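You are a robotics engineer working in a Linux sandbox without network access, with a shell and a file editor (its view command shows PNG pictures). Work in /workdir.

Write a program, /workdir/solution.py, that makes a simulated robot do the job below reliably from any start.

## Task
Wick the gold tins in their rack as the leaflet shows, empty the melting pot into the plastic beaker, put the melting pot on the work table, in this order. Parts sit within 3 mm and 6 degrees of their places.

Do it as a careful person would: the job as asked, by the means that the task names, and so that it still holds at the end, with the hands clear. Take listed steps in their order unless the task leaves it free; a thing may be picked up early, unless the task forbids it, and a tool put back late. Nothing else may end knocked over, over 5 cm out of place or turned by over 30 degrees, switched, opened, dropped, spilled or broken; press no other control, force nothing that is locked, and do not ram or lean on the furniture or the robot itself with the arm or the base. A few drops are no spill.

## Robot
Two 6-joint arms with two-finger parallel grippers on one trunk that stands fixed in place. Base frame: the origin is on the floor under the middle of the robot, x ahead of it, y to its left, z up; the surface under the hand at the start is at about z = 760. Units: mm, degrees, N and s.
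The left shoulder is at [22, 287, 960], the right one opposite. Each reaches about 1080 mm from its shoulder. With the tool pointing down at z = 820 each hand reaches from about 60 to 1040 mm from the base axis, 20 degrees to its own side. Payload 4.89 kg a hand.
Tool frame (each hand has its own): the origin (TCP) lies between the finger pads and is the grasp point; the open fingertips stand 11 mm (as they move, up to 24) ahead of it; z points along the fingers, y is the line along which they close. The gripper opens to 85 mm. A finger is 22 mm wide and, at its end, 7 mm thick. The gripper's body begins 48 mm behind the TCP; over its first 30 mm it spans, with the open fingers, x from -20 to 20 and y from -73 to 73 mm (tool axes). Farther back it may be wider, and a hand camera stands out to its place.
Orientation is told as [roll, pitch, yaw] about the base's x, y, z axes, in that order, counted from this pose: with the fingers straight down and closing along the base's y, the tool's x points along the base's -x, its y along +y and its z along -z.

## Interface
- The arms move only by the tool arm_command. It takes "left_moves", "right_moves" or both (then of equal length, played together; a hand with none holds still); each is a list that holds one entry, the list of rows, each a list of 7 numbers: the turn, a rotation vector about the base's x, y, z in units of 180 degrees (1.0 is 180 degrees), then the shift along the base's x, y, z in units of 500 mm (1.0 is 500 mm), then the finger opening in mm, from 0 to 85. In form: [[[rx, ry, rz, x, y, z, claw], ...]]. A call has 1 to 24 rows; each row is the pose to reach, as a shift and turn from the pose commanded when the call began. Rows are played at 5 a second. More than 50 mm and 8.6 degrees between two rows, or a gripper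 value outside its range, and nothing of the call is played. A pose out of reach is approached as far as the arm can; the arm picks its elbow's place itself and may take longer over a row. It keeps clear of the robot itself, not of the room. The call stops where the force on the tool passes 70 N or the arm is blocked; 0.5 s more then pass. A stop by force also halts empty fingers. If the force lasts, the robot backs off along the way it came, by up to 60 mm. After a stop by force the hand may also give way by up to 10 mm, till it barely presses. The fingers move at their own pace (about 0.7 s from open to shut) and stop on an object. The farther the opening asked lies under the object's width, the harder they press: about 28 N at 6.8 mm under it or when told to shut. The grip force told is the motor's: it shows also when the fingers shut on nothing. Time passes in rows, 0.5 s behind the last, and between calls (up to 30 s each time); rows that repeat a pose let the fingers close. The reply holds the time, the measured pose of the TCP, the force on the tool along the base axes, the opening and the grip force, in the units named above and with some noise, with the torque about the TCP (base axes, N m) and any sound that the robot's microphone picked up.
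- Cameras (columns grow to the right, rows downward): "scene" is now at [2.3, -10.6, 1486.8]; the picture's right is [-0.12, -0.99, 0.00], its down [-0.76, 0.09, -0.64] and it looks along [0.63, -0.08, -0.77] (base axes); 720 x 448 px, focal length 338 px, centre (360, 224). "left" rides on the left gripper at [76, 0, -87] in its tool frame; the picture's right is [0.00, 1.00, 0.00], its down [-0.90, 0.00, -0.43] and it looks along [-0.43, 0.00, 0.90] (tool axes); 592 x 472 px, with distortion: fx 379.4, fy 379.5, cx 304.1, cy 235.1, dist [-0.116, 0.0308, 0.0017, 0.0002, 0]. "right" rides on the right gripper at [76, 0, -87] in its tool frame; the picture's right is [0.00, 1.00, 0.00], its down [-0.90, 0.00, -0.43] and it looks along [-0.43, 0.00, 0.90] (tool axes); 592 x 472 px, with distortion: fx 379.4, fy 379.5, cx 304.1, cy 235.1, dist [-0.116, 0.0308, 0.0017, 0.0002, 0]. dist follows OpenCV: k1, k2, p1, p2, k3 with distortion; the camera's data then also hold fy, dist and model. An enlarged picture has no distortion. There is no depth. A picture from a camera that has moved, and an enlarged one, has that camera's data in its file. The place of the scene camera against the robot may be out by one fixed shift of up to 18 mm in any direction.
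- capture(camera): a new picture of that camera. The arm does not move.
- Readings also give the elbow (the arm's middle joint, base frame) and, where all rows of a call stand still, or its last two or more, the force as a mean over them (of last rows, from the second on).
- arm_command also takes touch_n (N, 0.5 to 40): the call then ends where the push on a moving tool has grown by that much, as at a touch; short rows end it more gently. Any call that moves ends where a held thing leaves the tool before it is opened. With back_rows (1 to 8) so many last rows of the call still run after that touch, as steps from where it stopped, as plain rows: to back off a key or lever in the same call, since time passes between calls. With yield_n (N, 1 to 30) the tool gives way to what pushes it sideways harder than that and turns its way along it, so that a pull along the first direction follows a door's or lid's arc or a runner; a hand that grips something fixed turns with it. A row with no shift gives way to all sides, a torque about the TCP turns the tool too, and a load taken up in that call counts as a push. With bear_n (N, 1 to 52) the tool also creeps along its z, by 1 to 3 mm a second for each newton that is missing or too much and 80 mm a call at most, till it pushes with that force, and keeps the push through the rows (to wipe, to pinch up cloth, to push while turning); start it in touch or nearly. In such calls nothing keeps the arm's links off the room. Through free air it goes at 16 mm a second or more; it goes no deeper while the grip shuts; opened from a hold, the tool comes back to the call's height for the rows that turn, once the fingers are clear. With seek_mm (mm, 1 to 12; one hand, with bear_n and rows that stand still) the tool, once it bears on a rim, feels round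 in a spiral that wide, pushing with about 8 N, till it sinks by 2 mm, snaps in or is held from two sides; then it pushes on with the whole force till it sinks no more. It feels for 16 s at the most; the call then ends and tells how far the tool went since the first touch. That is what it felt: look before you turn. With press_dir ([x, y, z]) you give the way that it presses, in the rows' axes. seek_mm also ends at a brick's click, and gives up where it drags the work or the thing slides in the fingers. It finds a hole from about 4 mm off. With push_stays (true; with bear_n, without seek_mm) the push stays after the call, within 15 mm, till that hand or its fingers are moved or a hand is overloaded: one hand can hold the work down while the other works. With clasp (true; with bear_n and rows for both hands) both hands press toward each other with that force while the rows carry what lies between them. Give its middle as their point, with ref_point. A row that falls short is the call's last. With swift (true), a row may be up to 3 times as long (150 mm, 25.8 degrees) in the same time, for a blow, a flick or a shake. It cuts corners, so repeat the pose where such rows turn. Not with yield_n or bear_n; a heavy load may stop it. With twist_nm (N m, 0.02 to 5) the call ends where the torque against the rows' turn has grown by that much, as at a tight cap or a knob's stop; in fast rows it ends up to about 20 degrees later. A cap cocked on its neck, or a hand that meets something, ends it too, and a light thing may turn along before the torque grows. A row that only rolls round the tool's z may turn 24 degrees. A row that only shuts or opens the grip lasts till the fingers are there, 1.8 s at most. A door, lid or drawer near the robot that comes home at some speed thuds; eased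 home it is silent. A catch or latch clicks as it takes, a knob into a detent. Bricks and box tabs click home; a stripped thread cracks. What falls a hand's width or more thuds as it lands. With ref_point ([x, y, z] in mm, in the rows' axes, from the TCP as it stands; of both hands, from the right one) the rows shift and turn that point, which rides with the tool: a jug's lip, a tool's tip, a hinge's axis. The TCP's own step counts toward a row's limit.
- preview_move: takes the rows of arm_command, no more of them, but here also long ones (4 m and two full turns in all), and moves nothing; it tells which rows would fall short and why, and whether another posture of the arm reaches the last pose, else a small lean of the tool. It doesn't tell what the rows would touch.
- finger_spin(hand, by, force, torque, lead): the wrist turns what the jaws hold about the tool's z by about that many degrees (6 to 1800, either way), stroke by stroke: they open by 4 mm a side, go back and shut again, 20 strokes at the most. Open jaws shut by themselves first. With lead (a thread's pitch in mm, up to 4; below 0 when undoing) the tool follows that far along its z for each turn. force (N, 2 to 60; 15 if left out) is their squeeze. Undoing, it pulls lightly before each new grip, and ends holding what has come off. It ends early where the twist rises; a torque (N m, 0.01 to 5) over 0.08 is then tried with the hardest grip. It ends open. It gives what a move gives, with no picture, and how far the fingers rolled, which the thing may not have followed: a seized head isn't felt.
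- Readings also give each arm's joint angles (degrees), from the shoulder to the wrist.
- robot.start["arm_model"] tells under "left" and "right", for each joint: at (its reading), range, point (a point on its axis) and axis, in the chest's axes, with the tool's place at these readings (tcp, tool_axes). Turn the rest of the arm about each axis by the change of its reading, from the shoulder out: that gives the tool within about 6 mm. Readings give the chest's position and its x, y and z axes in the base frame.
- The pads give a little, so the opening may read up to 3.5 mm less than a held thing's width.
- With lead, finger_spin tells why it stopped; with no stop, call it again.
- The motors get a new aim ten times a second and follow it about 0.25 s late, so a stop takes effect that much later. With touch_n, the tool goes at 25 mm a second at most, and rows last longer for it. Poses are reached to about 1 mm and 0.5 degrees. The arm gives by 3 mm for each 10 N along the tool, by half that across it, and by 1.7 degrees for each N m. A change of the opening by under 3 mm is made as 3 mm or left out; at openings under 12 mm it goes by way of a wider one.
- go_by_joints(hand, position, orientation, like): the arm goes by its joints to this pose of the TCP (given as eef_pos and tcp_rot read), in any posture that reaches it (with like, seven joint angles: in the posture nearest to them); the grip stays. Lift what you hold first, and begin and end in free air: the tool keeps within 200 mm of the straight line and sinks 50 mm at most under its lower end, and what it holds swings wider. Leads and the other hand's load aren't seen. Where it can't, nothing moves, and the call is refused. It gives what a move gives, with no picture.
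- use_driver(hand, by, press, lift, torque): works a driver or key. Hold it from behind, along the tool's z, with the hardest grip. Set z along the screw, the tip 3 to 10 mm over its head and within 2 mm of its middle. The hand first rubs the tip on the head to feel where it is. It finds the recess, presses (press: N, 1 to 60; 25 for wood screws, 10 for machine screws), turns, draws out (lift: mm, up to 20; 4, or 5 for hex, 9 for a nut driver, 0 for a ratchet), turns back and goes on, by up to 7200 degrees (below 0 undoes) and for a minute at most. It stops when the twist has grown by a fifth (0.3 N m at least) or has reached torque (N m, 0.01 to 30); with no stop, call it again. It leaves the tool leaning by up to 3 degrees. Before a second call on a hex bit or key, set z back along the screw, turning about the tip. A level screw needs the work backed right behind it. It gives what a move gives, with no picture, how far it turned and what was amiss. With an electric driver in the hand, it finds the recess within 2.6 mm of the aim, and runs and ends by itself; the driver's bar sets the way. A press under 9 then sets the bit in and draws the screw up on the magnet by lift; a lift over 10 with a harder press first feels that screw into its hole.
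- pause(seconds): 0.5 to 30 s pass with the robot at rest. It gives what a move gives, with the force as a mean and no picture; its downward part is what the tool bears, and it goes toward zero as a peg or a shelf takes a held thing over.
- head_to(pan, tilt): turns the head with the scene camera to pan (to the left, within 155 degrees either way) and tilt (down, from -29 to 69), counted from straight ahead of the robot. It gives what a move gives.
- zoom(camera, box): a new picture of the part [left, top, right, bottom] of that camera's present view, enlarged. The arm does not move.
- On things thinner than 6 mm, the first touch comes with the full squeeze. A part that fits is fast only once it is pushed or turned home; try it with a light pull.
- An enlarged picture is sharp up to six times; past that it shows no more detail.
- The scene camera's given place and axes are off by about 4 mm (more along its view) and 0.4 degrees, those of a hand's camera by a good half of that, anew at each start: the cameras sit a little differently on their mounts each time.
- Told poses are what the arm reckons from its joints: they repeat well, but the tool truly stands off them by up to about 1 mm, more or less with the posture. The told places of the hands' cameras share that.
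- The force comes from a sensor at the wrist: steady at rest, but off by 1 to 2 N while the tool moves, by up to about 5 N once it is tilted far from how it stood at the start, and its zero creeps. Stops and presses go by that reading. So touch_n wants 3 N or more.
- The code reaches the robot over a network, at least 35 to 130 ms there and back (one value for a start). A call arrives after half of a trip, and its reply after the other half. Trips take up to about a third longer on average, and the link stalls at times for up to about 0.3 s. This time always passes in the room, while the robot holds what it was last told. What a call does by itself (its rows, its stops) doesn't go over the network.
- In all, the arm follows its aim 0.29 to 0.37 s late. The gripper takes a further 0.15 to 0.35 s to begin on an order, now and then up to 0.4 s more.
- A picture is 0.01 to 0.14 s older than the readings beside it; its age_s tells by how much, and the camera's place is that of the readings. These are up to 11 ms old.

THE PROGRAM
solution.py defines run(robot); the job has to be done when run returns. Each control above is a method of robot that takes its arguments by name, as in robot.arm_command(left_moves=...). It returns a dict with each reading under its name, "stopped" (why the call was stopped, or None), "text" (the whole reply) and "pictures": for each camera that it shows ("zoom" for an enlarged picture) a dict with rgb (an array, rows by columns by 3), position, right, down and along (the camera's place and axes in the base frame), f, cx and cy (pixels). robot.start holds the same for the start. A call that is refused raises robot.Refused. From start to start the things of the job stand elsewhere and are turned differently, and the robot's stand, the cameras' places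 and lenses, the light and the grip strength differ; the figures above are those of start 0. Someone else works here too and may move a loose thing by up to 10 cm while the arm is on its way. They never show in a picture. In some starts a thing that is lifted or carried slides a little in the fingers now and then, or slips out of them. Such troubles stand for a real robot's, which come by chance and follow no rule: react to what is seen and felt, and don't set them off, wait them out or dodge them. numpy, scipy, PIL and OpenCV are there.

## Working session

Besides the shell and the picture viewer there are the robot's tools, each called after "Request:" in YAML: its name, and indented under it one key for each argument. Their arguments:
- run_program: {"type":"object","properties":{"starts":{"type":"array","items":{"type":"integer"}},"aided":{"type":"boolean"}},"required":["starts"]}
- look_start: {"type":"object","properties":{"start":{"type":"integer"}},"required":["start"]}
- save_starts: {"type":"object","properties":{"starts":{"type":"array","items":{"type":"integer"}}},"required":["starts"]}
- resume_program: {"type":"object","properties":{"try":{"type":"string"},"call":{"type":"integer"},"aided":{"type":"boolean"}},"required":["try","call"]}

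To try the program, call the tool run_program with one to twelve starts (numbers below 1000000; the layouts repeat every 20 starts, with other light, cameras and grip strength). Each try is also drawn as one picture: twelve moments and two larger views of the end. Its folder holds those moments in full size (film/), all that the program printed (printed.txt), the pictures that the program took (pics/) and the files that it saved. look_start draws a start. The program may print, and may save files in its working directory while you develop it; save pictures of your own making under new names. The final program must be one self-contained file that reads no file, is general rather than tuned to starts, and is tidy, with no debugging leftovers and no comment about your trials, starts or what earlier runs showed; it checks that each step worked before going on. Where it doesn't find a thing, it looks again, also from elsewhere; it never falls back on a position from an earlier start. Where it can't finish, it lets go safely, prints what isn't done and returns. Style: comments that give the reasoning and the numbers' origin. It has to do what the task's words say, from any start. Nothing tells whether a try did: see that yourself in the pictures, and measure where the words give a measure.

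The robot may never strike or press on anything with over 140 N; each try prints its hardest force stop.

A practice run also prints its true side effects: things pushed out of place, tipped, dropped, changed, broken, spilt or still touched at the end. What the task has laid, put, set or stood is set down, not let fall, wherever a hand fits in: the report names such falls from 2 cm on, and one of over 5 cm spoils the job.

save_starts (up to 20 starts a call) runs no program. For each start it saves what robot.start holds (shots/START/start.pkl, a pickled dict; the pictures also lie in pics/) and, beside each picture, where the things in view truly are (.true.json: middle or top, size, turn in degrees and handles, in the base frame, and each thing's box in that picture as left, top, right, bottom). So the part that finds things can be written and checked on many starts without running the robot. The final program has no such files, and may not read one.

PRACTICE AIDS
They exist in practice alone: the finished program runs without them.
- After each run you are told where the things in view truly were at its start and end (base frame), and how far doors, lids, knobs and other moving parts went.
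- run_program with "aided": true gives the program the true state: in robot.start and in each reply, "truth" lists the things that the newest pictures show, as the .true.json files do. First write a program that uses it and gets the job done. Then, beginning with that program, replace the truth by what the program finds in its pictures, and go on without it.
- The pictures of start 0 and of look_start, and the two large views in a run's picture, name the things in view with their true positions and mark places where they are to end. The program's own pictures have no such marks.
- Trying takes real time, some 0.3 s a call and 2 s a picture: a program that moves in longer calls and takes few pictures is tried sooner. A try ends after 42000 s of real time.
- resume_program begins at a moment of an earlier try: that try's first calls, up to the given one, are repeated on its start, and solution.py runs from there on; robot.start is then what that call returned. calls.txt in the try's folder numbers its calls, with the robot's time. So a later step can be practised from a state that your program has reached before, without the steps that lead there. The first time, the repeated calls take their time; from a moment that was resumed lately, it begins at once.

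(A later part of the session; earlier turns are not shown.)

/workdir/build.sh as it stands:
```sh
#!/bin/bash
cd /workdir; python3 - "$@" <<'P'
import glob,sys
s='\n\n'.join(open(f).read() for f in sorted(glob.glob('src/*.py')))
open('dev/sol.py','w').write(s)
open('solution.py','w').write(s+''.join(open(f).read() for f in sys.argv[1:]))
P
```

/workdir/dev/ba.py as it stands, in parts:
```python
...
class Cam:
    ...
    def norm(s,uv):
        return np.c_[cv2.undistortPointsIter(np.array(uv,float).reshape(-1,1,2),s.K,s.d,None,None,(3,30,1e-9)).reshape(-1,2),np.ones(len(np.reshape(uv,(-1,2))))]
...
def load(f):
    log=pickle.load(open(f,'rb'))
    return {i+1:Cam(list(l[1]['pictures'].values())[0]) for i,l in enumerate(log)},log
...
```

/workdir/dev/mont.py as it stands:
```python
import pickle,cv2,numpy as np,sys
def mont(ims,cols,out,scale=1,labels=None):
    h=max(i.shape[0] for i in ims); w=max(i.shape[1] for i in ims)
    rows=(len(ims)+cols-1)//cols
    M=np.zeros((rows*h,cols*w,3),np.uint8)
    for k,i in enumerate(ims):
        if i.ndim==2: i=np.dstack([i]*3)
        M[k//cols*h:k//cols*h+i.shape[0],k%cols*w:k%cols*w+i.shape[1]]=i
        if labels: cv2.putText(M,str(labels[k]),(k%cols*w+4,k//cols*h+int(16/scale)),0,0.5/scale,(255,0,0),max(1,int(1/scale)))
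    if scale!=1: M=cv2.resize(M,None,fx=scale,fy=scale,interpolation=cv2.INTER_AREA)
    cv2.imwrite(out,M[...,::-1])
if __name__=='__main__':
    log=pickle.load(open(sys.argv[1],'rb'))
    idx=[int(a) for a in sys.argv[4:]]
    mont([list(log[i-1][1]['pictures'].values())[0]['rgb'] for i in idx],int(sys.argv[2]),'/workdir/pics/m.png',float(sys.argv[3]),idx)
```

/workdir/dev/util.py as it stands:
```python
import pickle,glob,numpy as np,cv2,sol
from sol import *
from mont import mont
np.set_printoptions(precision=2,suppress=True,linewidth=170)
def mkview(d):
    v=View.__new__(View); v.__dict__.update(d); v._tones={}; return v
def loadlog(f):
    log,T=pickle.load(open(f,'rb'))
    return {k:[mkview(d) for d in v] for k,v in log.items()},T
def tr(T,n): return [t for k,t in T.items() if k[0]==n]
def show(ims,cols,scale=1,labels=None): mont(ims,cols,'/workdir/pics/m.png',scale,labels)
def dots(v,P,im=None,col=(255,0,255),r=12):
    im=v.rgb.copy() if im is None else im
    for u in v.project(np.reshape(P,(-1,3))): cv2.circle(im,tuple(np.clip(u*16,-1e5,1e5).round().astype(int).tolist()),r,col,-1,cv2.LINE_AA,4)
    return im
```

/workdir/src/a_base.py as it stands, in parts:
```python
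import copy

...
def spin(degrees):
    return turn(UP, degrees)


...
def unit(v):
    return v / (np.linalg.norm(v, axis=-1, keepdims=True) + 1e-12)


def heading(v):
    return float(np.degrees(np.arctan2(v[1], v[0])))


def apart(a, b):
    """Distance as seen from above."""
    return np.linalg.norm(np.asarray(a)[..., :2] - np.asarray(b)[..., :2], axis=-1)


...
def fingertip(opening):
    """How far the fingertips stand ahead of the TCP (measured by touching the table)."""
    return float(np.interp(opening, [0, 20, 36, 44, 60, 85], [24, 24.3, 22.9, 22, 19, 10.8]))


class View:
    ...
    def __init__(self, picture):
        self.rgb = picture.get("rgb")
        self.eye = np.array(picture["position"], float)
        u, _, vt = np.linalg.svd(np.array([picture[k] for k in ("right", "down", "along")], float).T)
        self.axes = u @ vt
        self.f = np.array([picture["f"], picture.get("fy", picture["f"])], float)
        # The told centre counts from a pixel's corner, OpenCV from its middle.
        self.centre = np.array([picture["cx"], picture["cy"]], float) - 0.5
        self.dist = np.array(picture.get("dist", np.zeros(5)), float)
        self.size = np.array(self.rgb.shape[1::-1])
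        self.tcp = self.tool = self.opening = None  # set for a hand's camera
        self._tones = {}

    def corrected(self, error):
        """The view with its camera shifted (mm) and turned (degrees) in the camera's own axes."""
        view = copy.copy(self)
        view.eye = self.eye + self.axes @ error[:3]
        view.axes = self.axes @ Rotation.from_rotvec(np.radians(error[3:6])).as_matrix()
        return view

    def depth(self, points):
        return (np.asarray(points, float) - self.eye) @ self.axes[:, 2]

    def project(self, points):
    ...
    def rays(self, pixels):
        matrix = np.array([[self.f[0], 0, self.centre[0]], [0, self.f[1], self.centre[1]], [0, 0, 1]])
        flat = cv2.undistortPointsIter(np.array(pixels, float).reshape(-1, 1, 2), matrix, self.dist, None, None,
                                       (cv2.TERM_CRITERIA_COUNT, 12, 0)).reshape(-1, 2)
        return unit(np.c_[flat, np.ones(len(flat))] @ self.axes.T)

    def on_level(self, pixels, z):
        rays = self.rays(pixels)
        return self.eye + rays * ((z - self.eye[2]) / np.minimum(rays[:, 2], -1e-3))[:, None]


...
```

```bash
cd /workdir
cat > src/b_vision.py <<'E'
# ---------------------------------------------------------------- picture tools

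def gripper_boxes(opening):
    """Boxes round the fingers and their links, as (low corner, high corner) in the tool's frame."""
    tip, gap = fingertip(opening), max(opening, 0) / 2
    boxes = [((-11, gap, tip - 38), (11, gap + 8, tip)),
             ((-12, gap + 2, tip - 62), (12, gap + 20, tip - 20)),
             ((-20, max(gap - 12, 0), -78), (20, min(gap + 48, 73), tip - 52))]
    return [box for low, high in boxes
            for box in ((low, high), ((low[0], -high[1], low[2]), (high[0], -low[1], high[2])))]


def open_view(view):
    """1 where a picture shows the room, 0 at its border and where the hand's own fingers are."""
    if "open" not in view.cache:
        mask = np.zeros(view.rgb.shape[:2], np.uint8)
        mask[3:-3, 3:-3] = 1
        if view.tcp is not None:
            for low, high in gripper_boxes(view.opening):
                sides = [np.linspace(a - 1, b + 1, 4) for a, b in zip(low, high)]
                points = np.stack(np.meshgrid(*sides), -1).reshape(-1, 3) @ view.tool.T + view.tcp
                cv2.fillConvexPoly(mask, cv2.convexHull(view.project(points).astype(np.int32)), 0)
        view.cache["open"] = mask.astype(np.float32)
    return view.cache["open"]


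def tones(view, blur):
    """Logarithms of the colours: their differences don't depend on the light's strength or cast."""
    blur = round(max(blur, 0.6), 1)
    if blur not in view.cache:
        view.cache[blur] = np.log(cv2.GaussianBlur(view.rgb.astype(np.float32), (0, 0), blur) + 20)
    return view.cache[blur]


def hues(view):
    """Per pixel log(red / green) and log(green / blue), counted from the white of the cloth."""
    if "hues" not in view.cache:
        logs = np.log(cv2.GaussianBlur(view.rgb.astype(np.float32), (0, 0), 0.8) + 6)
        ratios = logs[..., :2] - logs[..., 1:]
        pale = (logs[..., 1] > np.percentile(logs[..., 1], 50)) & (np.abs(ratios).max(-1) < 0.22)
        view.cache["hues"] = ratios - (np.median(ratios[pale], 0) if pale.mean() > 0.05 else 0)
    return view.cache["hues"]


def sample(image, pixels):
    pixels = np.asarray(pixels, np.float32)
    flat = pixels.reshape(-1, pixels.shape[-2], 2)
    values = cv2.remap(image, flat[..., 0], flat[..., 1], cv2.INTER_LINEAR, borderMode=cv2.BORDER_REPLICATE)
    return values.reshape(pixels.shape[:-1] + image.shape[2:])


def pixels_per_mm(view, point):
    return view.f[0] / max(float(view.depth(point)), 40.0)


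class Grid:
    """A level raster over the table: rows go with x, columns with y."""

    def __init__(self, middle, half, cell):
        self.middle, self.cell = np.array(middle[:2], float), cell
        counts = np.ceil(np.broadcast_to(half, 2) / cell)
        self.xy = np.stack(np.meshgrid(*[m + cell * np.arange(-n, n + 1) for m, n in zip(self.middle, counts)],
                                       indexing="ij"), -1)

    def pixels(self, view, z):
        return view.project(np.dstack([self.xy, np.full(self.xy.shape[:2], z)]))

    def stamp(self, points, weights):
        """A kernel that sums a map over these points, which are given from a thing's middle."""
        half = int(np.abs(points).max() / self.cell) + 2
        kernel = np.zeros((2 * half + 1, 2 * half + 1), np.float32)
        np.add.at(kernel, tuple(np.round(points / self.cell + half).astype(int).T), weights)
        return kernel

    def peaks(self, score, gap, count):
        """The best places as (score, row and column), at least gap mm apart."""
        score, found = score.copy(), []
        for _ in range(count):
            at = np.unravel_index(np.argmax(score), score.shape)
            found.append((float(score[at]), at))
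            score[apart(self.xy, self.xy[at]) < gap] = -np.inf
        return found


def summed(image, kernel):
    return cv2.filter2D(image, -1, kernel, borderType=cv2.BORDER_CONSTANT)


def edge_map(view, grid, z, faint):
    """Edges as seen from above at height z: (cos, sin) of twice their direction, and what is in view.

    Twice the direction makes light-to-dark and dark-to-light alike. All edges much stronger
    than faint count the same, so the cloth's bold print averages out along an outline.
    """
    pixels = grid.pixels(view, z)
    image = sample(tones(view, 0.45 * grid.cell * pixels_per_mm(view, np.r_[grid.middle, z])), pixels)
    seen = (sample(open_view(view), pixels) > 0.99).astype(np.float32)
    dx, dy = (cv2.Sobel(image, cv2.CV_32F, *order, scale=1 / 8) for order in ((0, 1), (1, 0)))
    xx, yy, xy = (cv2.GaussianBlur((a * b).mean(-1), (0, 0), 0.7) for a, b in ((dx, dx), (dy, dy), (dx, dy)))
    weight = seen / (xx + yy + faint ** 2)
    return (xx - yy) * weight, 2 * xy * weight, seen


# An outline is an array of rows (x, y, z, three of its direction, half width). A half width
# of 0 is a plain edge; otherwise it is a wire or a thin wall with an edge on either side.

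def ring(x, y, z, radius, count, half_width=0.0):
    a = (np.arange(count) + 0.5) * 2 * np.pi / count
    return np.c_[x + radius * np.cos(a), y + radius * np.sin(a), 0 * a + z, -np.sin(a), np.cos(a), 0 * a, 0 * a + half_width]


def stroke(start, end, count, half_width=0.0):
    start, end = np.array(start, float), np.array(end, float)
    points = start + np.outer((np.arange(count) + 0.5) / count, end - start)
    return np.c_[points, np.tile(unit(end - start), (count, 1)), np.full(count, half_width)]


def oblong(x, y, z, spacing):
    corners = [np.array(c, float) for c in ((x, y, z), (-x, y, z), (-x, -y, z), (x, -y, z))]
    return np.vstack([stroke(a, b, int(np.linalg.norm(b - a) / spacing) + 2)
                      for a, b in zip(corners, corners[1:] + corners[:1])])


class Thing:
    """Where a thing is: the middle of its foot, and its axes."""

    def __init__(self, pos, axes=None, support=0.0):
        self.pos = np.array(pos, float)
        self.axes = np.eye(3) if axes is None else axes
        self.support = support  # the share of its outline that the pictures bear out

    @property
    def yaw(self):
        return heading(self.axes[:, 0])

    @property
    def tilt(self):
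        return float(np.degrees(np.arccos(np.clip(self.axes[2, 2], -1, 1))))

    def at(self, points):
        return np.asarray(points, float) @ self.axes.T + self.pos

    def seen_from(self, pos, axes):
        return Thing((self.pos - pos) @ axes, axes.T @ self.axes, self.support)

    def carried_by(self, pos, axes):
        return Thing(pos + axes @ self.pos, axes @ self.axes, self.support)


def outline_scores(views, grid, outline, foot, yaws=(0,), faint=0.012):
    """For each yaw, a map of how well a level outline fits the edges with the thing's foot at that height."""
    levels = [(outline[outline[:, 2] == z], [edge_map(view, grid, foot + z, faint) for view in views])
              for z in np.unique(outline[:, 2])]
    levels = [(part, np.sum(maps, 0)) for part, maps in levels]
    scores = []
    for yaw in yaws:
        total = seen = 0
        for part, (cos, sin, visible) in levels:
            points = (part[:, :3] @ spin(yaw).T)[:, :2]
            twice = 2 * (np.arctan2(part[:, 4], part[:, 3]) + np.radians(yaw + 90))
            total = total + summed(cos, grid.stamp(points, np.cos(twice))) + summed(sin, grid.stamp(points, np.sin(twice)))
            seen = seen + summed(visible, grid.stamp(points, np.ones(len(part))))
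        scores.append(total / np.maximum(seen, 0.7 * len(outline) * len(views)))
    return np.array(scores)


def edges_near(view, points, directions, half_widths, reach, faint):
    """Looks across an outline, up to reach mm to either side, for the edge that runs along it.

    Returns the pixel found for each point, the direction across, and whether it was in view and found.
    """
    scale = pixels_per_mm(view, points.mean(0))
    pixels = view.project(points)
    along = unit(view.project(points + 0.1 * directions) - pixels)
    across = along[:, ::-1] * [1, -1]
    image = tones(view, min(0.15 * scale, 1.5))
    span = max(reach * scale, 2.0)
    offsets = np.linspace(-span, span, 2 * int(min(span * 2, 40)) + 1)
    half = max(1.0, 0.2 * scale)
    length = max(1.5, 0.7 * scale)

    def contrast(shift):
        middle = pixels[:, None] + across[:, None] * (offsets + shift[:, None])[..., None]
        change = sum(sample(image, middle + (k * length * along + half * across)[:, None])
                     - sample(image, middle + (k * length * along - half * across)[:, None]) for k in (-1, 0, 1)) / 3
        return np.sqrt((change ** 2).mean(-1))

    widths = half_widths * view.f[0] / np.maximum(view.depth(points), 40)
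    strength = np.sqrt(contrast(-widths) * contrast(widths)) if widths.any() else contrast(widths)
    liking = np.sqrt(strength) * (1 - 0.4 * (offsets / span) ** 2)  # of two edges, rather the nearer
    liking[:, 1:-1] *= (strength[:, 1:-1] >= strength[:, :-2]) & (strength[:, 1:-1] >= strength[:, 2:])
    best = liking[:, 1:-1].argmax(1) + 1
    before, peak, after = (strength[np.arange(len(best)), best + k] for k in (-1, 0, 1))
    offset = offsets[best] + np.clip((before - after) / (2 * (before - 2 * peak + after) - 1e-9), -1, 1) * (offsets[1] - offsets[0])
    visible = sample(open_view(view), pixels[None])[0] > 0.99
    found = visible & (peak > faint) & (peak >= before) & (peak >= after)
    return pixels + across * offset[:, None], across, visible, found


def fit(outline, guess, views, leeway, reaches=(3, 1.5, 0.8), faint=0.03):
    """Moves a thing until its outline lies on the pictures' edges.

    leeway says how far the guess may be out: mm along x, y, z and degrees about them; 0 holds
    that value. outline is an array, or a function of the camera's place in the thing's frame.
    """
    leeway = np.array(leeway, float)
    free = leeway > 0

    def moved(values):
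        change = np.zeros(6)
        change[free] = values
        return Thing(guess.pos + change[:3], Rotation.from_rotvec(np.radians(change[3:])).as_matrix() @ guess.axes)

    values = np.zeros(free.sum())
    for reach in reaches:
        thing, marks, in_view = moved(values), [], 0
        for view in views:
            rows = outline((view.eye - thing.pos) @ thing.axes) if callable(outline) else outline
            edge, across, visible, found = edges_near(view, thing.at(rows[:, :3]), rows[:, 3:6] @ thing.axes.T,
                                                      rows[:, 6], reach, faint)
            in_view += max(visible.sum(), 0.25 * len(rows))
            scale = pixels_per_mm(view, thing.pos)
            marks.append((view, rows[found, :3], edge[found], across[found] / (0.6 + 0.1 * scale)))

        def misses(values):
            thing = moved(values)
            return np.concatenate([((view.project(thing.at(points)) - edge) * across).sum(1)
                                   for view, points, edge, across in marks] + [values / leeway[free]])

        result = least_squares(misses, values, loss="cauchy", f_scale=max(0.7, reach / 2), max_nfev=12)
        values = result.x
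    thing = moved(values)
    thing.support = float((np.abs(result.fun[:-len(values)]) < 1.3).sum() / in_view)
    return thing


# ---------------------------------------------------------------- matched points

def features(view):
    if "features" not in view.cache:
        points, marks = cv2.SIFT_create(2500, contrastThreshold=0.025).detectAndCompute(
            cv2.cvtColor(view.rgb, cv2.COLOR_RGB2GRAY), open_view(view).astype(np.uint8))
        # OpenCV's SIFT tells its places a quarter of a pixel too far right and down.
        view.cache["features"] = np.array([p.pt for p in points]).reshape(-1, 2) - 0.25, marks
    return view.cache["features"]


def matches(views):
    """For each pair of pictures: their numbers and the pixels that look alike."""
    pairs = []
    for i, j in itertools.combinations(range(len(views)), 2):
        (first, marks_first), (second, marks_second) = features(views[i]), features(views[j])
        if min(len(first), len(second)) > 10:
            alike = cv2.BFMatcher(crossCheck=True).match(marks_first, marks_second)
            pairs.append((i, j, first[[m.queryIdx for m in alike]], second[[m.trainIdx for m in alike]]))
    return pairs


def crossings(views):
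    """The points in space where the rays of matched pixels meet."""
    points = [np.zeros((0, 3))]
    for i, j, first, second in matches(views):
        a, b, between = views[i].rays(first), views[j].rays(second), views[j].eye - views[i].eye
        normal = np.cross(a, b)
        square = (normal ** 2).sum(1) + 1e-12
        s, t = (np.cross(between, b) * normal).sum(1) / square, (np.cross(between, a) * normal).sum(1) / square
        good = (np.abs(normal @ between) < 0.004 * s * np.sqrt(square)) & (square > 0.01) & (np.minimum(s, t) > 100)
        points.append(views[i].eye + (a * s[:, None])[good])
    return np.vstack(points)


def calibrate(views, table):
    """How a hand's camera truly sits: the error that makes the cloth's print agree in all pictures.

    Returns that error and the table's height as this arm reckons it.
    """
    pairs = []
    for i, j, first, second in matches(views):
        near = apart(views[i].on_level(first, table), views[j].on_level(second, table)) < 9
        if near.sum() >= 8:
            pairs.append((i, j, first[near][:120], second[near][:120]))
    if sum(len(pair[2]) for pair in pairs) < 100:
        return None
    told_spread = np.array([2.5, 2.5, 2.5, 0.25, 0.25, 0.25, 1.5])

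    def misses(values):
        fixed = [view.corrected(values) for view in views]
        gaps = [(fixed[i].on_level(first, table + values[6]) - fixed[j].on_level(second, table + values[6]))[:, :2].ravel()
                for i, j, first, second in pairs]
        return np.concatenate(gaps + [np.tile(0.3 * values / told_spread, 12)])

    values = np.zeros(7)
    for scale in (1.5, 0.4):
        values = least_squares(misses, values, loss="cauchy", f_scale=scale, x_scale=told_spread, max_nfev=15).x
    return values[:6], table + values[6]
E
sed -i 's/self._tones = {}/self.cache = {}/; s/^import copy/import copy\nimport itertools/' src/a_base.py; sed -i 's/v._tones={}/v.cache={}/' dev/util.py; ./build.sh dev/gather.py; cd dev
cat > cal.py <<'E'
from util import *
import time
D={}
for f in sorted(glob.glob('../runs/01[01]_start*/log.pkl')):
    s=int(f.split('start')[1].split('/')[0]); l,T=loadlog(f); t=time.time()
    er,zr=calibrate(l['leaf']+l['board'],760); el,zl=calibrate(l['tins']+l['back'],760)
    er2,zr2=calibrate(l['board'],760); el2,zl2=calibrate(l['tins']+l['free'],760)
    print(s,er,round(zr,1),er2,round(zr2,1),'\n  ',el,round(zl,1),el2,round(zl2,1),round(time.time()-t,1))
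    for k in l:
        if k!='scene': l[k]=[v.corrected(er if k in('leaf','board','wick','rackR') else el) for v in l[k]]
    D[s]=({k:[{a:b for a,b in v.__dict__.items() if a not in('cache','_tones')} for v in vs] for k,vs in l.items()},T)
pickle.dump(D,open('data.pkl','wb'))
E
cat >> util.py <<'E'
def data():
    return {s:({k:[mkview(d) for d in v] for k,v in l.items()},T) for s,(l,T) in pickle.load(open('/workdir/dev/data.pkl','rb')).items()}
E
python3 cal.py
```

```text
22 [ 2.72 -0.36 -3.2  -0.04 -0.12  0.45] 761.5 [ 0.19 -0.41  1.07 -0.01  0.31 -0.04] 761.3 
   [ 1.8   1.33 -1.49 -0.    0.16  0.14] 758.8 [ 1.85  1.43 -1.58  0.02  0.16  0.14] 758.9 4.4
26 [ 0.68  1.38 -0.25 -0.05 -0.16  0.13] 759.8 [-0.61  1.52  0.84 -0.06  0.07 -0.04] 760.1 
   [-4.15 -0.64 -2.82 -0.18 -0.19 -0.08] 758.9 [-3.41 -1.41 -2.08 -0.26 -0.32 -0.14] 758.0 3.8
24 [-1.29  0.68  0.12  0.13 -0.12 -0.15] 758.2 [ -1.4   -0.07 130.78   0.06   0.1   -0.44] 765.9 
   [ 1.34  0.71 -0.93  0.23 -0.2  -0.04] 758.6 [ 1.04  0.34 -0.16  0.23 -0.17 -0.04] 757.8 3.8
25 [ 0.59 -1.16  1.4   0.07  0.19 -0.09] 760.1 [  0.3   -0.33 134.63   0.09   0.14  -0.13] 767.9 
   [ 0.71 -0.95  0.64  0.03 -0.03 -0.37] 758.6 [ 1.18 -0.94  0.71  0.01 -0.09 -0.34] 758.9 4.3
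27 [ 1.53 -0.26 -1.24  0.04 -0.    0.29] 760.3 [ 1.01 -0.02  0.75  0.09  0.09  0.19] 760.3 
   [ 3.48  1.28  1.21  0.26 -0.32 -0.01] 759.7 [ 3.37  2.04 -0.65  0.34 -0.32  0.04] 760.5 4.5
29 [-0.19 -0.44 -1.93 -0.2   0.14 -0.04] 760.0 [ 0.73 -0.33  1.4  -0.18 -0.01  0.19] 760.1 
   [ 1.99 -0.48 -0.46  0.08 -0.39  0.13] 760.1 [ 1.62 -0.66 -0.36  0.07 -0.34  0.08] 759.9 4.2
32 [ 1.34 -0.27  0.62 -0.08 -0.07  0.14] 759.8 [ 1.89 -0.08  1.31 -0.08 -0.17  0.31] 760.1 
   [ 1.4  -0.07  0.65  0.18  0.27 -0.35] 758.8 [ 1.35 -0.27  0.24  0.13  0.26 -0.35] 759.1 4.8
33 [ 0.73  0.29  3.24  0.16 -0.25  0.07] 759.6 [ -0.28   0.62 237.77  -0.01  -0.11  -0.01] 775.2 
   [-0.95  0.08 -0.61 -0.06  0.06 -0.08] 759.1 [-0.63 -0.22 -0.28 -0.11  0.   -0.1 ] 759.2 4.6
35 [0.64 2.84 1.39 0.06 0.1  0.1 ] 760.7 [0.49 3.   0.93 0.05 0.13 0.07] 761.2 
   [-1.54  3.73 -0.16  0.22  0.13  0.26] 758.7 [-1.47  3.63 -0.27  0.17  0.13  0.24] 759.1 5.0
37 [-0.48  2.39 -1.06  0.19  0.17 -0.28] 760.6 [-0.96  2.79  1.12  0.24  0.26 -0.46] 761.0 
   [-0.2   1.43 -1.98  0.13 -0.02 -0.14] 759.3 [-0.64  1.24 -1.69  0.13  0.04 -0.23] 758.9 4.7
```

```bash
cd /workdir; ls; ls src dev; cat build.sh; cat src/a_base.py
```

```text
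build.sh
dev
pics
runs
shots
solution.py
src
start0
tab.py
dev:
ba.py
cal.py
cal0.pkl
data.pkl
gather.py
lib0.py
m2.py
m3.py
meas.py
mont.py
sol.py
util.py

src:
a_base.py
b_vision.py
#!/bin/bash
cd /workdir; python3 - "$@" <<'P'
import glob,sys
s='\n\n'.join(open(f).read() for f in sorted(glob.glob('src/*.py')))
open('dev/sol.py','w').write(s)
open('solution.py','w').write(s+''.join(open(f).read() for f in sys.argv[1:]))
P
import copy
import itertools

import cv2
import numpy as np
from scipy.optimize import least_squares
from scipy.spatial.transform import Rotation

UP = np.array([0.0, 0.0, 1.0])
TOOL_DOWN = np.diag([-1.0, 1.0, -1.0])  # the tool's axes at roll = pitch = yaw = 0


class Trouble(Exception):
    """A step that can't be finished; the text says what is amiss."""


def turn(axis, degrees):
    return Rotation.from_rotvec(np.radians(degrees) * np.asarray(axis, float)).as_matrix()


def spin(degrees):
    return turn(UP, degrees)


def wrap(degrees, period=360.0):
    return (degrees + period / 2) % period - period / 2


def unit(v):
    return v / (np.linalg.norm(v, axis=-1, keepdims=True) + 1e-12)


def heading(v):
    return float(np.degrees(np.arctan2(v[1], v[0])))


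def apart(a, b):
    """Distance as seen from above."""
    return np.linalg.norm(np.asarray(a)[..., :2] - np.asarray(b)[..., :2], axis=-1)


def tool_axes(yaw, lean=0.0, roll=0.0):
    """The tool's axes. It leans about its closing line; a positive lean raises the camera."""
    return spin(yaw) @ turn([1, 0, 0], roll) @ turn([0, 1, 0], lean) @ TOOL_DOWN


def fingertip(opening):
    """How far the fingertips stand ahead of the TCP (measured by touching the table)."""
    return float(np.interp(opening, [0, 20, 36, 44, 60, 85], [24, 24.3, 22.9, 22, 19, 10.8]))


class View:
    """One picture with its camera."""

    def __init__(self, picture):
        self.rgb = picture.get("rgb")
        self.eye = np.array(picture["position"], float)
        u, _, vt = np.linalg.svd(np.array([picture[k] for k in ("right", "down", "along")], float).T)
        self.axes = u @ vt
        self.f = np.array([picture["f"], picture.get("fy", picture["f"])], float)
        # The told centre counts from a pixel's corner, OpenCV from its middle.
        self.centre = np.array([picture["cx"], picture["cy"]], float) - 0.5
        self.dist = np.array(picture.get("dist", np.zeros(5)), float)
        self.size = np.array(self.rgb.shape[1::-1])
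        self.tcp = self.tool = self.opening = None  # set for a hand's camera
        self.cache = {}

    def corrected(self, error):
        """The view with its camera shifted (mm) and turned (degrees) in the camera's own axes."""
        view = copy.copy(self)
        view.eye = self.eye + self.axes @ error[:3]
        view.axes = self.axes @ Rotation.from_rotvec(np.radians(error[3:6])).as_matrix()
        return view

    def depth(self, points):
        return (np.asarray(points, float) - self.eye) @ self.axes[:, 2]

    def project(self, points):
        q = (np.asarray(points, float) - self.eye) @ self.axes
        z = np.maximum(q[..., 2], 1e-3)
        # Clipped, as the lens polynomial would fold far points back into the picture.
        x, y = np.clip(q[..., 0] / z, -3, 3), np.clip(q[..., 1] / z, -3, 3)
        k1, k2, p1, p2, k3 = self.dist
        r = np.minimum(x * x + y * y, 2.0)
        gain = 1 + r * (k1 + r * (k2 + r * k3))
        bent = [x * gain + 2 * p1 * x * y + p2 * (r + 2 * x * x), y * gain + p1 * (r + 2 * y * y) + 2 * p2 * x * y]
        return np.stack(bent, -1) * self.f + self.centre

    def rays(self, pixels):
        matrix = np.array([[self.f[0], 0, self.centre[0]], [0, self.f[1], self.centre[1]], [0, 0, 1]])
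        flat = cv2.undistortPointsIter(np.array(pixels, float).reshape(-1, 1, 2), matrix, self.dist, None, None,
                                       (cv2.TERM_CRITERIA_COUNT, 12, 0)).reshape(-1, 2)
        return unit(np.c_[flat, np.ones(len(flat))] @ self.axes.T)

    def on_level(self, pixels, z):
        rays = self.rays(pixels)
        return self.eye + rays * ((z - self.eye[2]) / np.minimum(rays[:, 2], -1e-3))[:, None]


class Arm:
    """One arm with its gripper and camera. A pose is a TCP position and (yaw, lean, roll)."""

    def __init__(self, robot, name):
        self.robot, self.name = robot, name
        self.model = robot.start["arm_model"][name]
        self.chest = np.array(robot.start["chest position"], float)
        self.read(robot.start)
        self.aim_pos, self.aim_axes = self.pos, self.axes  # rows count from the pose last commanded
        self.angles = np.array([robot.start[name + "_tcp_rot"][2], 0.0, 0.0])
        self.claw = 85.0
        self.lens = View(robot.start["pictures"][name])
        self.mount_pos = (self.lens.eye - self.pos) @ self.axes
        self.mount_axes = self.axes.T @ self.lens.axes
        self.camera_error = np.zeros(6)

    def read(self, reply):
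        self.pos = np.array(reply[self.name + "_eef_pos"], float)
        self.axes = Rotation.from_euler("xyz", reply[self.name + "_tcp_rot"], degrees=True).as_matrix() @ TOOL_DOWN
        self.joints = np.array(reply[self.name + "_joint angles"], float)
        self.opening = reply[self.name + "_opening"]
        self.force = np.array(reply[self.name + "_contact_force"], float)

    def follow(self, poses, **options):
        """Plays the poses, one a row. Returns why the arm stopped early, or None."""
        for first in range(0, len(poses), 24):
            part = poses[first:first + 24]
            rows = [np.r_[Rotation.from_matrix(tool_axes(*angles) @ self.aim_axes.T).as_rotvec() / np.pi,
                          (pos - self.aim_pos) / 500, self.claw].tolist() for pos, angles in part]
            reply = self.robot.arm_command(**{self.name + "_moves": [rows]}, **options)
            self.read(reply)
            pos, angles = part[-1]
            if reply["stopped"] or np.linalg.norm(self.pos - pos) > 6:
                off = [np.linalg.norm(p - self.pos) + 100 * np.linalg.norm(tool_axes(*a) - self.axes) for p, a in part]
                self.aim_pos, self.aim_axes = self.pos, self.axes
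                self.angles = np.array(part[int(np.argmin(off))][1], float)
                return reply["stopped"] or "it fell short of its aim"
            self.aim_pos, self.aim_axes, self.angles = np.array(pos, float), tool_axes(*angles), np.array(angles, float)
        return None

    def line_to(self, pos, angles, step, turn_step):
        """Rows for a straight move that eases in and out; the steps are those at its fastest."""
        pos, angles = np.array(pos, float), np.array(angles, float)
        steps = max(np.linalg.norm(pos - self.aim_pos) / step, np.abs(angles - self.angles).sum() / turn_step)
        count = int(np.ceil(steps)) + (3 if steps > 2 else 1)
        pace = np.minimum(np.minimum(np.arange(1, count + 1), np.arange(count, 0, -1)) / 2.5, 1)
        return [(self.aim_pos + t * (pos - self.aim_pos), self.angles + t * (angles - self.angles))
                for t in np.cumsum(pace) / pace.sum()]

    def move(self, pos, angles=None, step=40.0, turn_step=7.0, **options):
        rows = self.line_to(pos, self.angles if angles is None else angles, step, turn_step)
        return self.follow(rows + rows[-1:], **options)  # the last row twice, to be at rest for a picture

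    def grip(self, opening):
        """Six rows: the fingers begin up to 0.75 s late and need up to 0.7 s."""
        self.claw = float(opening)
        return self.follow([(self.aim_pos, self.angles)] * 6)

    def camera_at(self, target, distance, yaw, slant):
        """The pose that points the camera at a target, slant degrees off straight down."""
        own_slant = np.degrees(np.arccos(self.mount_axes[2, 2]))
        angles = (yaw, own_slant - slant, 0.0)
        axes = tool_axes(*angles)
        return np.asarray(target) - distance * axes @ self.mount_axes[:, 2] - axes @ self.mount_pos, angles

    def look(self, around=None, margin=0.0):
        """A picture: all of the view, or enlarged to the given points with a margin (mm)."""
        if around is None:
            view = View(self.robot.capture(camera=self.name)["pictures"][self.name])
        else:
            lens = copy.copy(self.lens)
            lens.eye, lens.axes = self.pos + self.axes @ self.mount_pos, self.axes @ self.mount_axes
            around = np.reshape(around, (-1, 3))
            pixels = lens.project(around)
            pad = margin * lens.f[0] / max(lens.depth(around).min(), 50)
            low, high = np.maximum(pixels.min(0) - pad, 0), np.minimum(pixels.max(0) + pad, lens.size)
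            half = lens.size * np.clip(((high - low) / lens.size).max(), 1 / 6, 0.95) / 2  # sharp up to six times
            middle = np.clip((low + high) / 2, half, lens.size - half)
            box = np.r_[middle - half, middle + half].round().tolist()
            view = View(self.robot.zoom(camera=self.name, box=box)["pictures"]["zoom"])
        view.tool = view.axes @ self.mount_axes.T
        view.tcp = view.eye - view.tool @ self.mount_pos
        view.opening = self.opening
        return view.corrected(self.camera_error)

    def links(self, joints):
        """TCP, tool axes and each joint's axis and point at these joint angles."""
        rot, shift, axes, points = np.eye(3), self.chest, [], []
        for axis, point, change in zip(np.array(self.model["axis"]), np.array(self.model["point"]),
                                       joints - self.model["at"]):
            axes.append(rot @ axis)
            points.append(rot @ point + shift)
            step = turn(axis, change)
            rot, shift = rot @ step, shift + rot @ (point - step @ point)
        return rot @ self.model["tcp"] + shift, rot @ np.array(self.model["tool_axes"]).T, np.array(axes), np.array(points)

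    def solve(self, pos, angles, near):
        """Joint angles for a pose, in the posture of near; None if out of reach or at a joint's end."""
        joints, wanted = np.array(near, float), tool_axes(*angles)
        for _ in range(40):
            tcp, tool, axes, points = self.links(joints)
            miss = np.r_[(pos - tcp) / 300, Rotation.from_matrix(wanted @ tool.T).as_rotvec()]
            if np.abs(miss).max() < 2e-3:
                low, high = np.array(self.model["range"]).T
                inside = (joints > low + 4) & (joints < high - 4) | (low == high)
                return joints if inside.all() else None
            jacobian = np.vstack([np.cross(axes, tcp - points).T / 300, axes.T])
            change = np.linalg.solve(jacobian.T @ jacobian + 1e-3 * np.eye(7), jacobian.T @ miss)
            joints += np.degrees(change * min(1, 0.5 / np.abs(change).max()))
        return None
```

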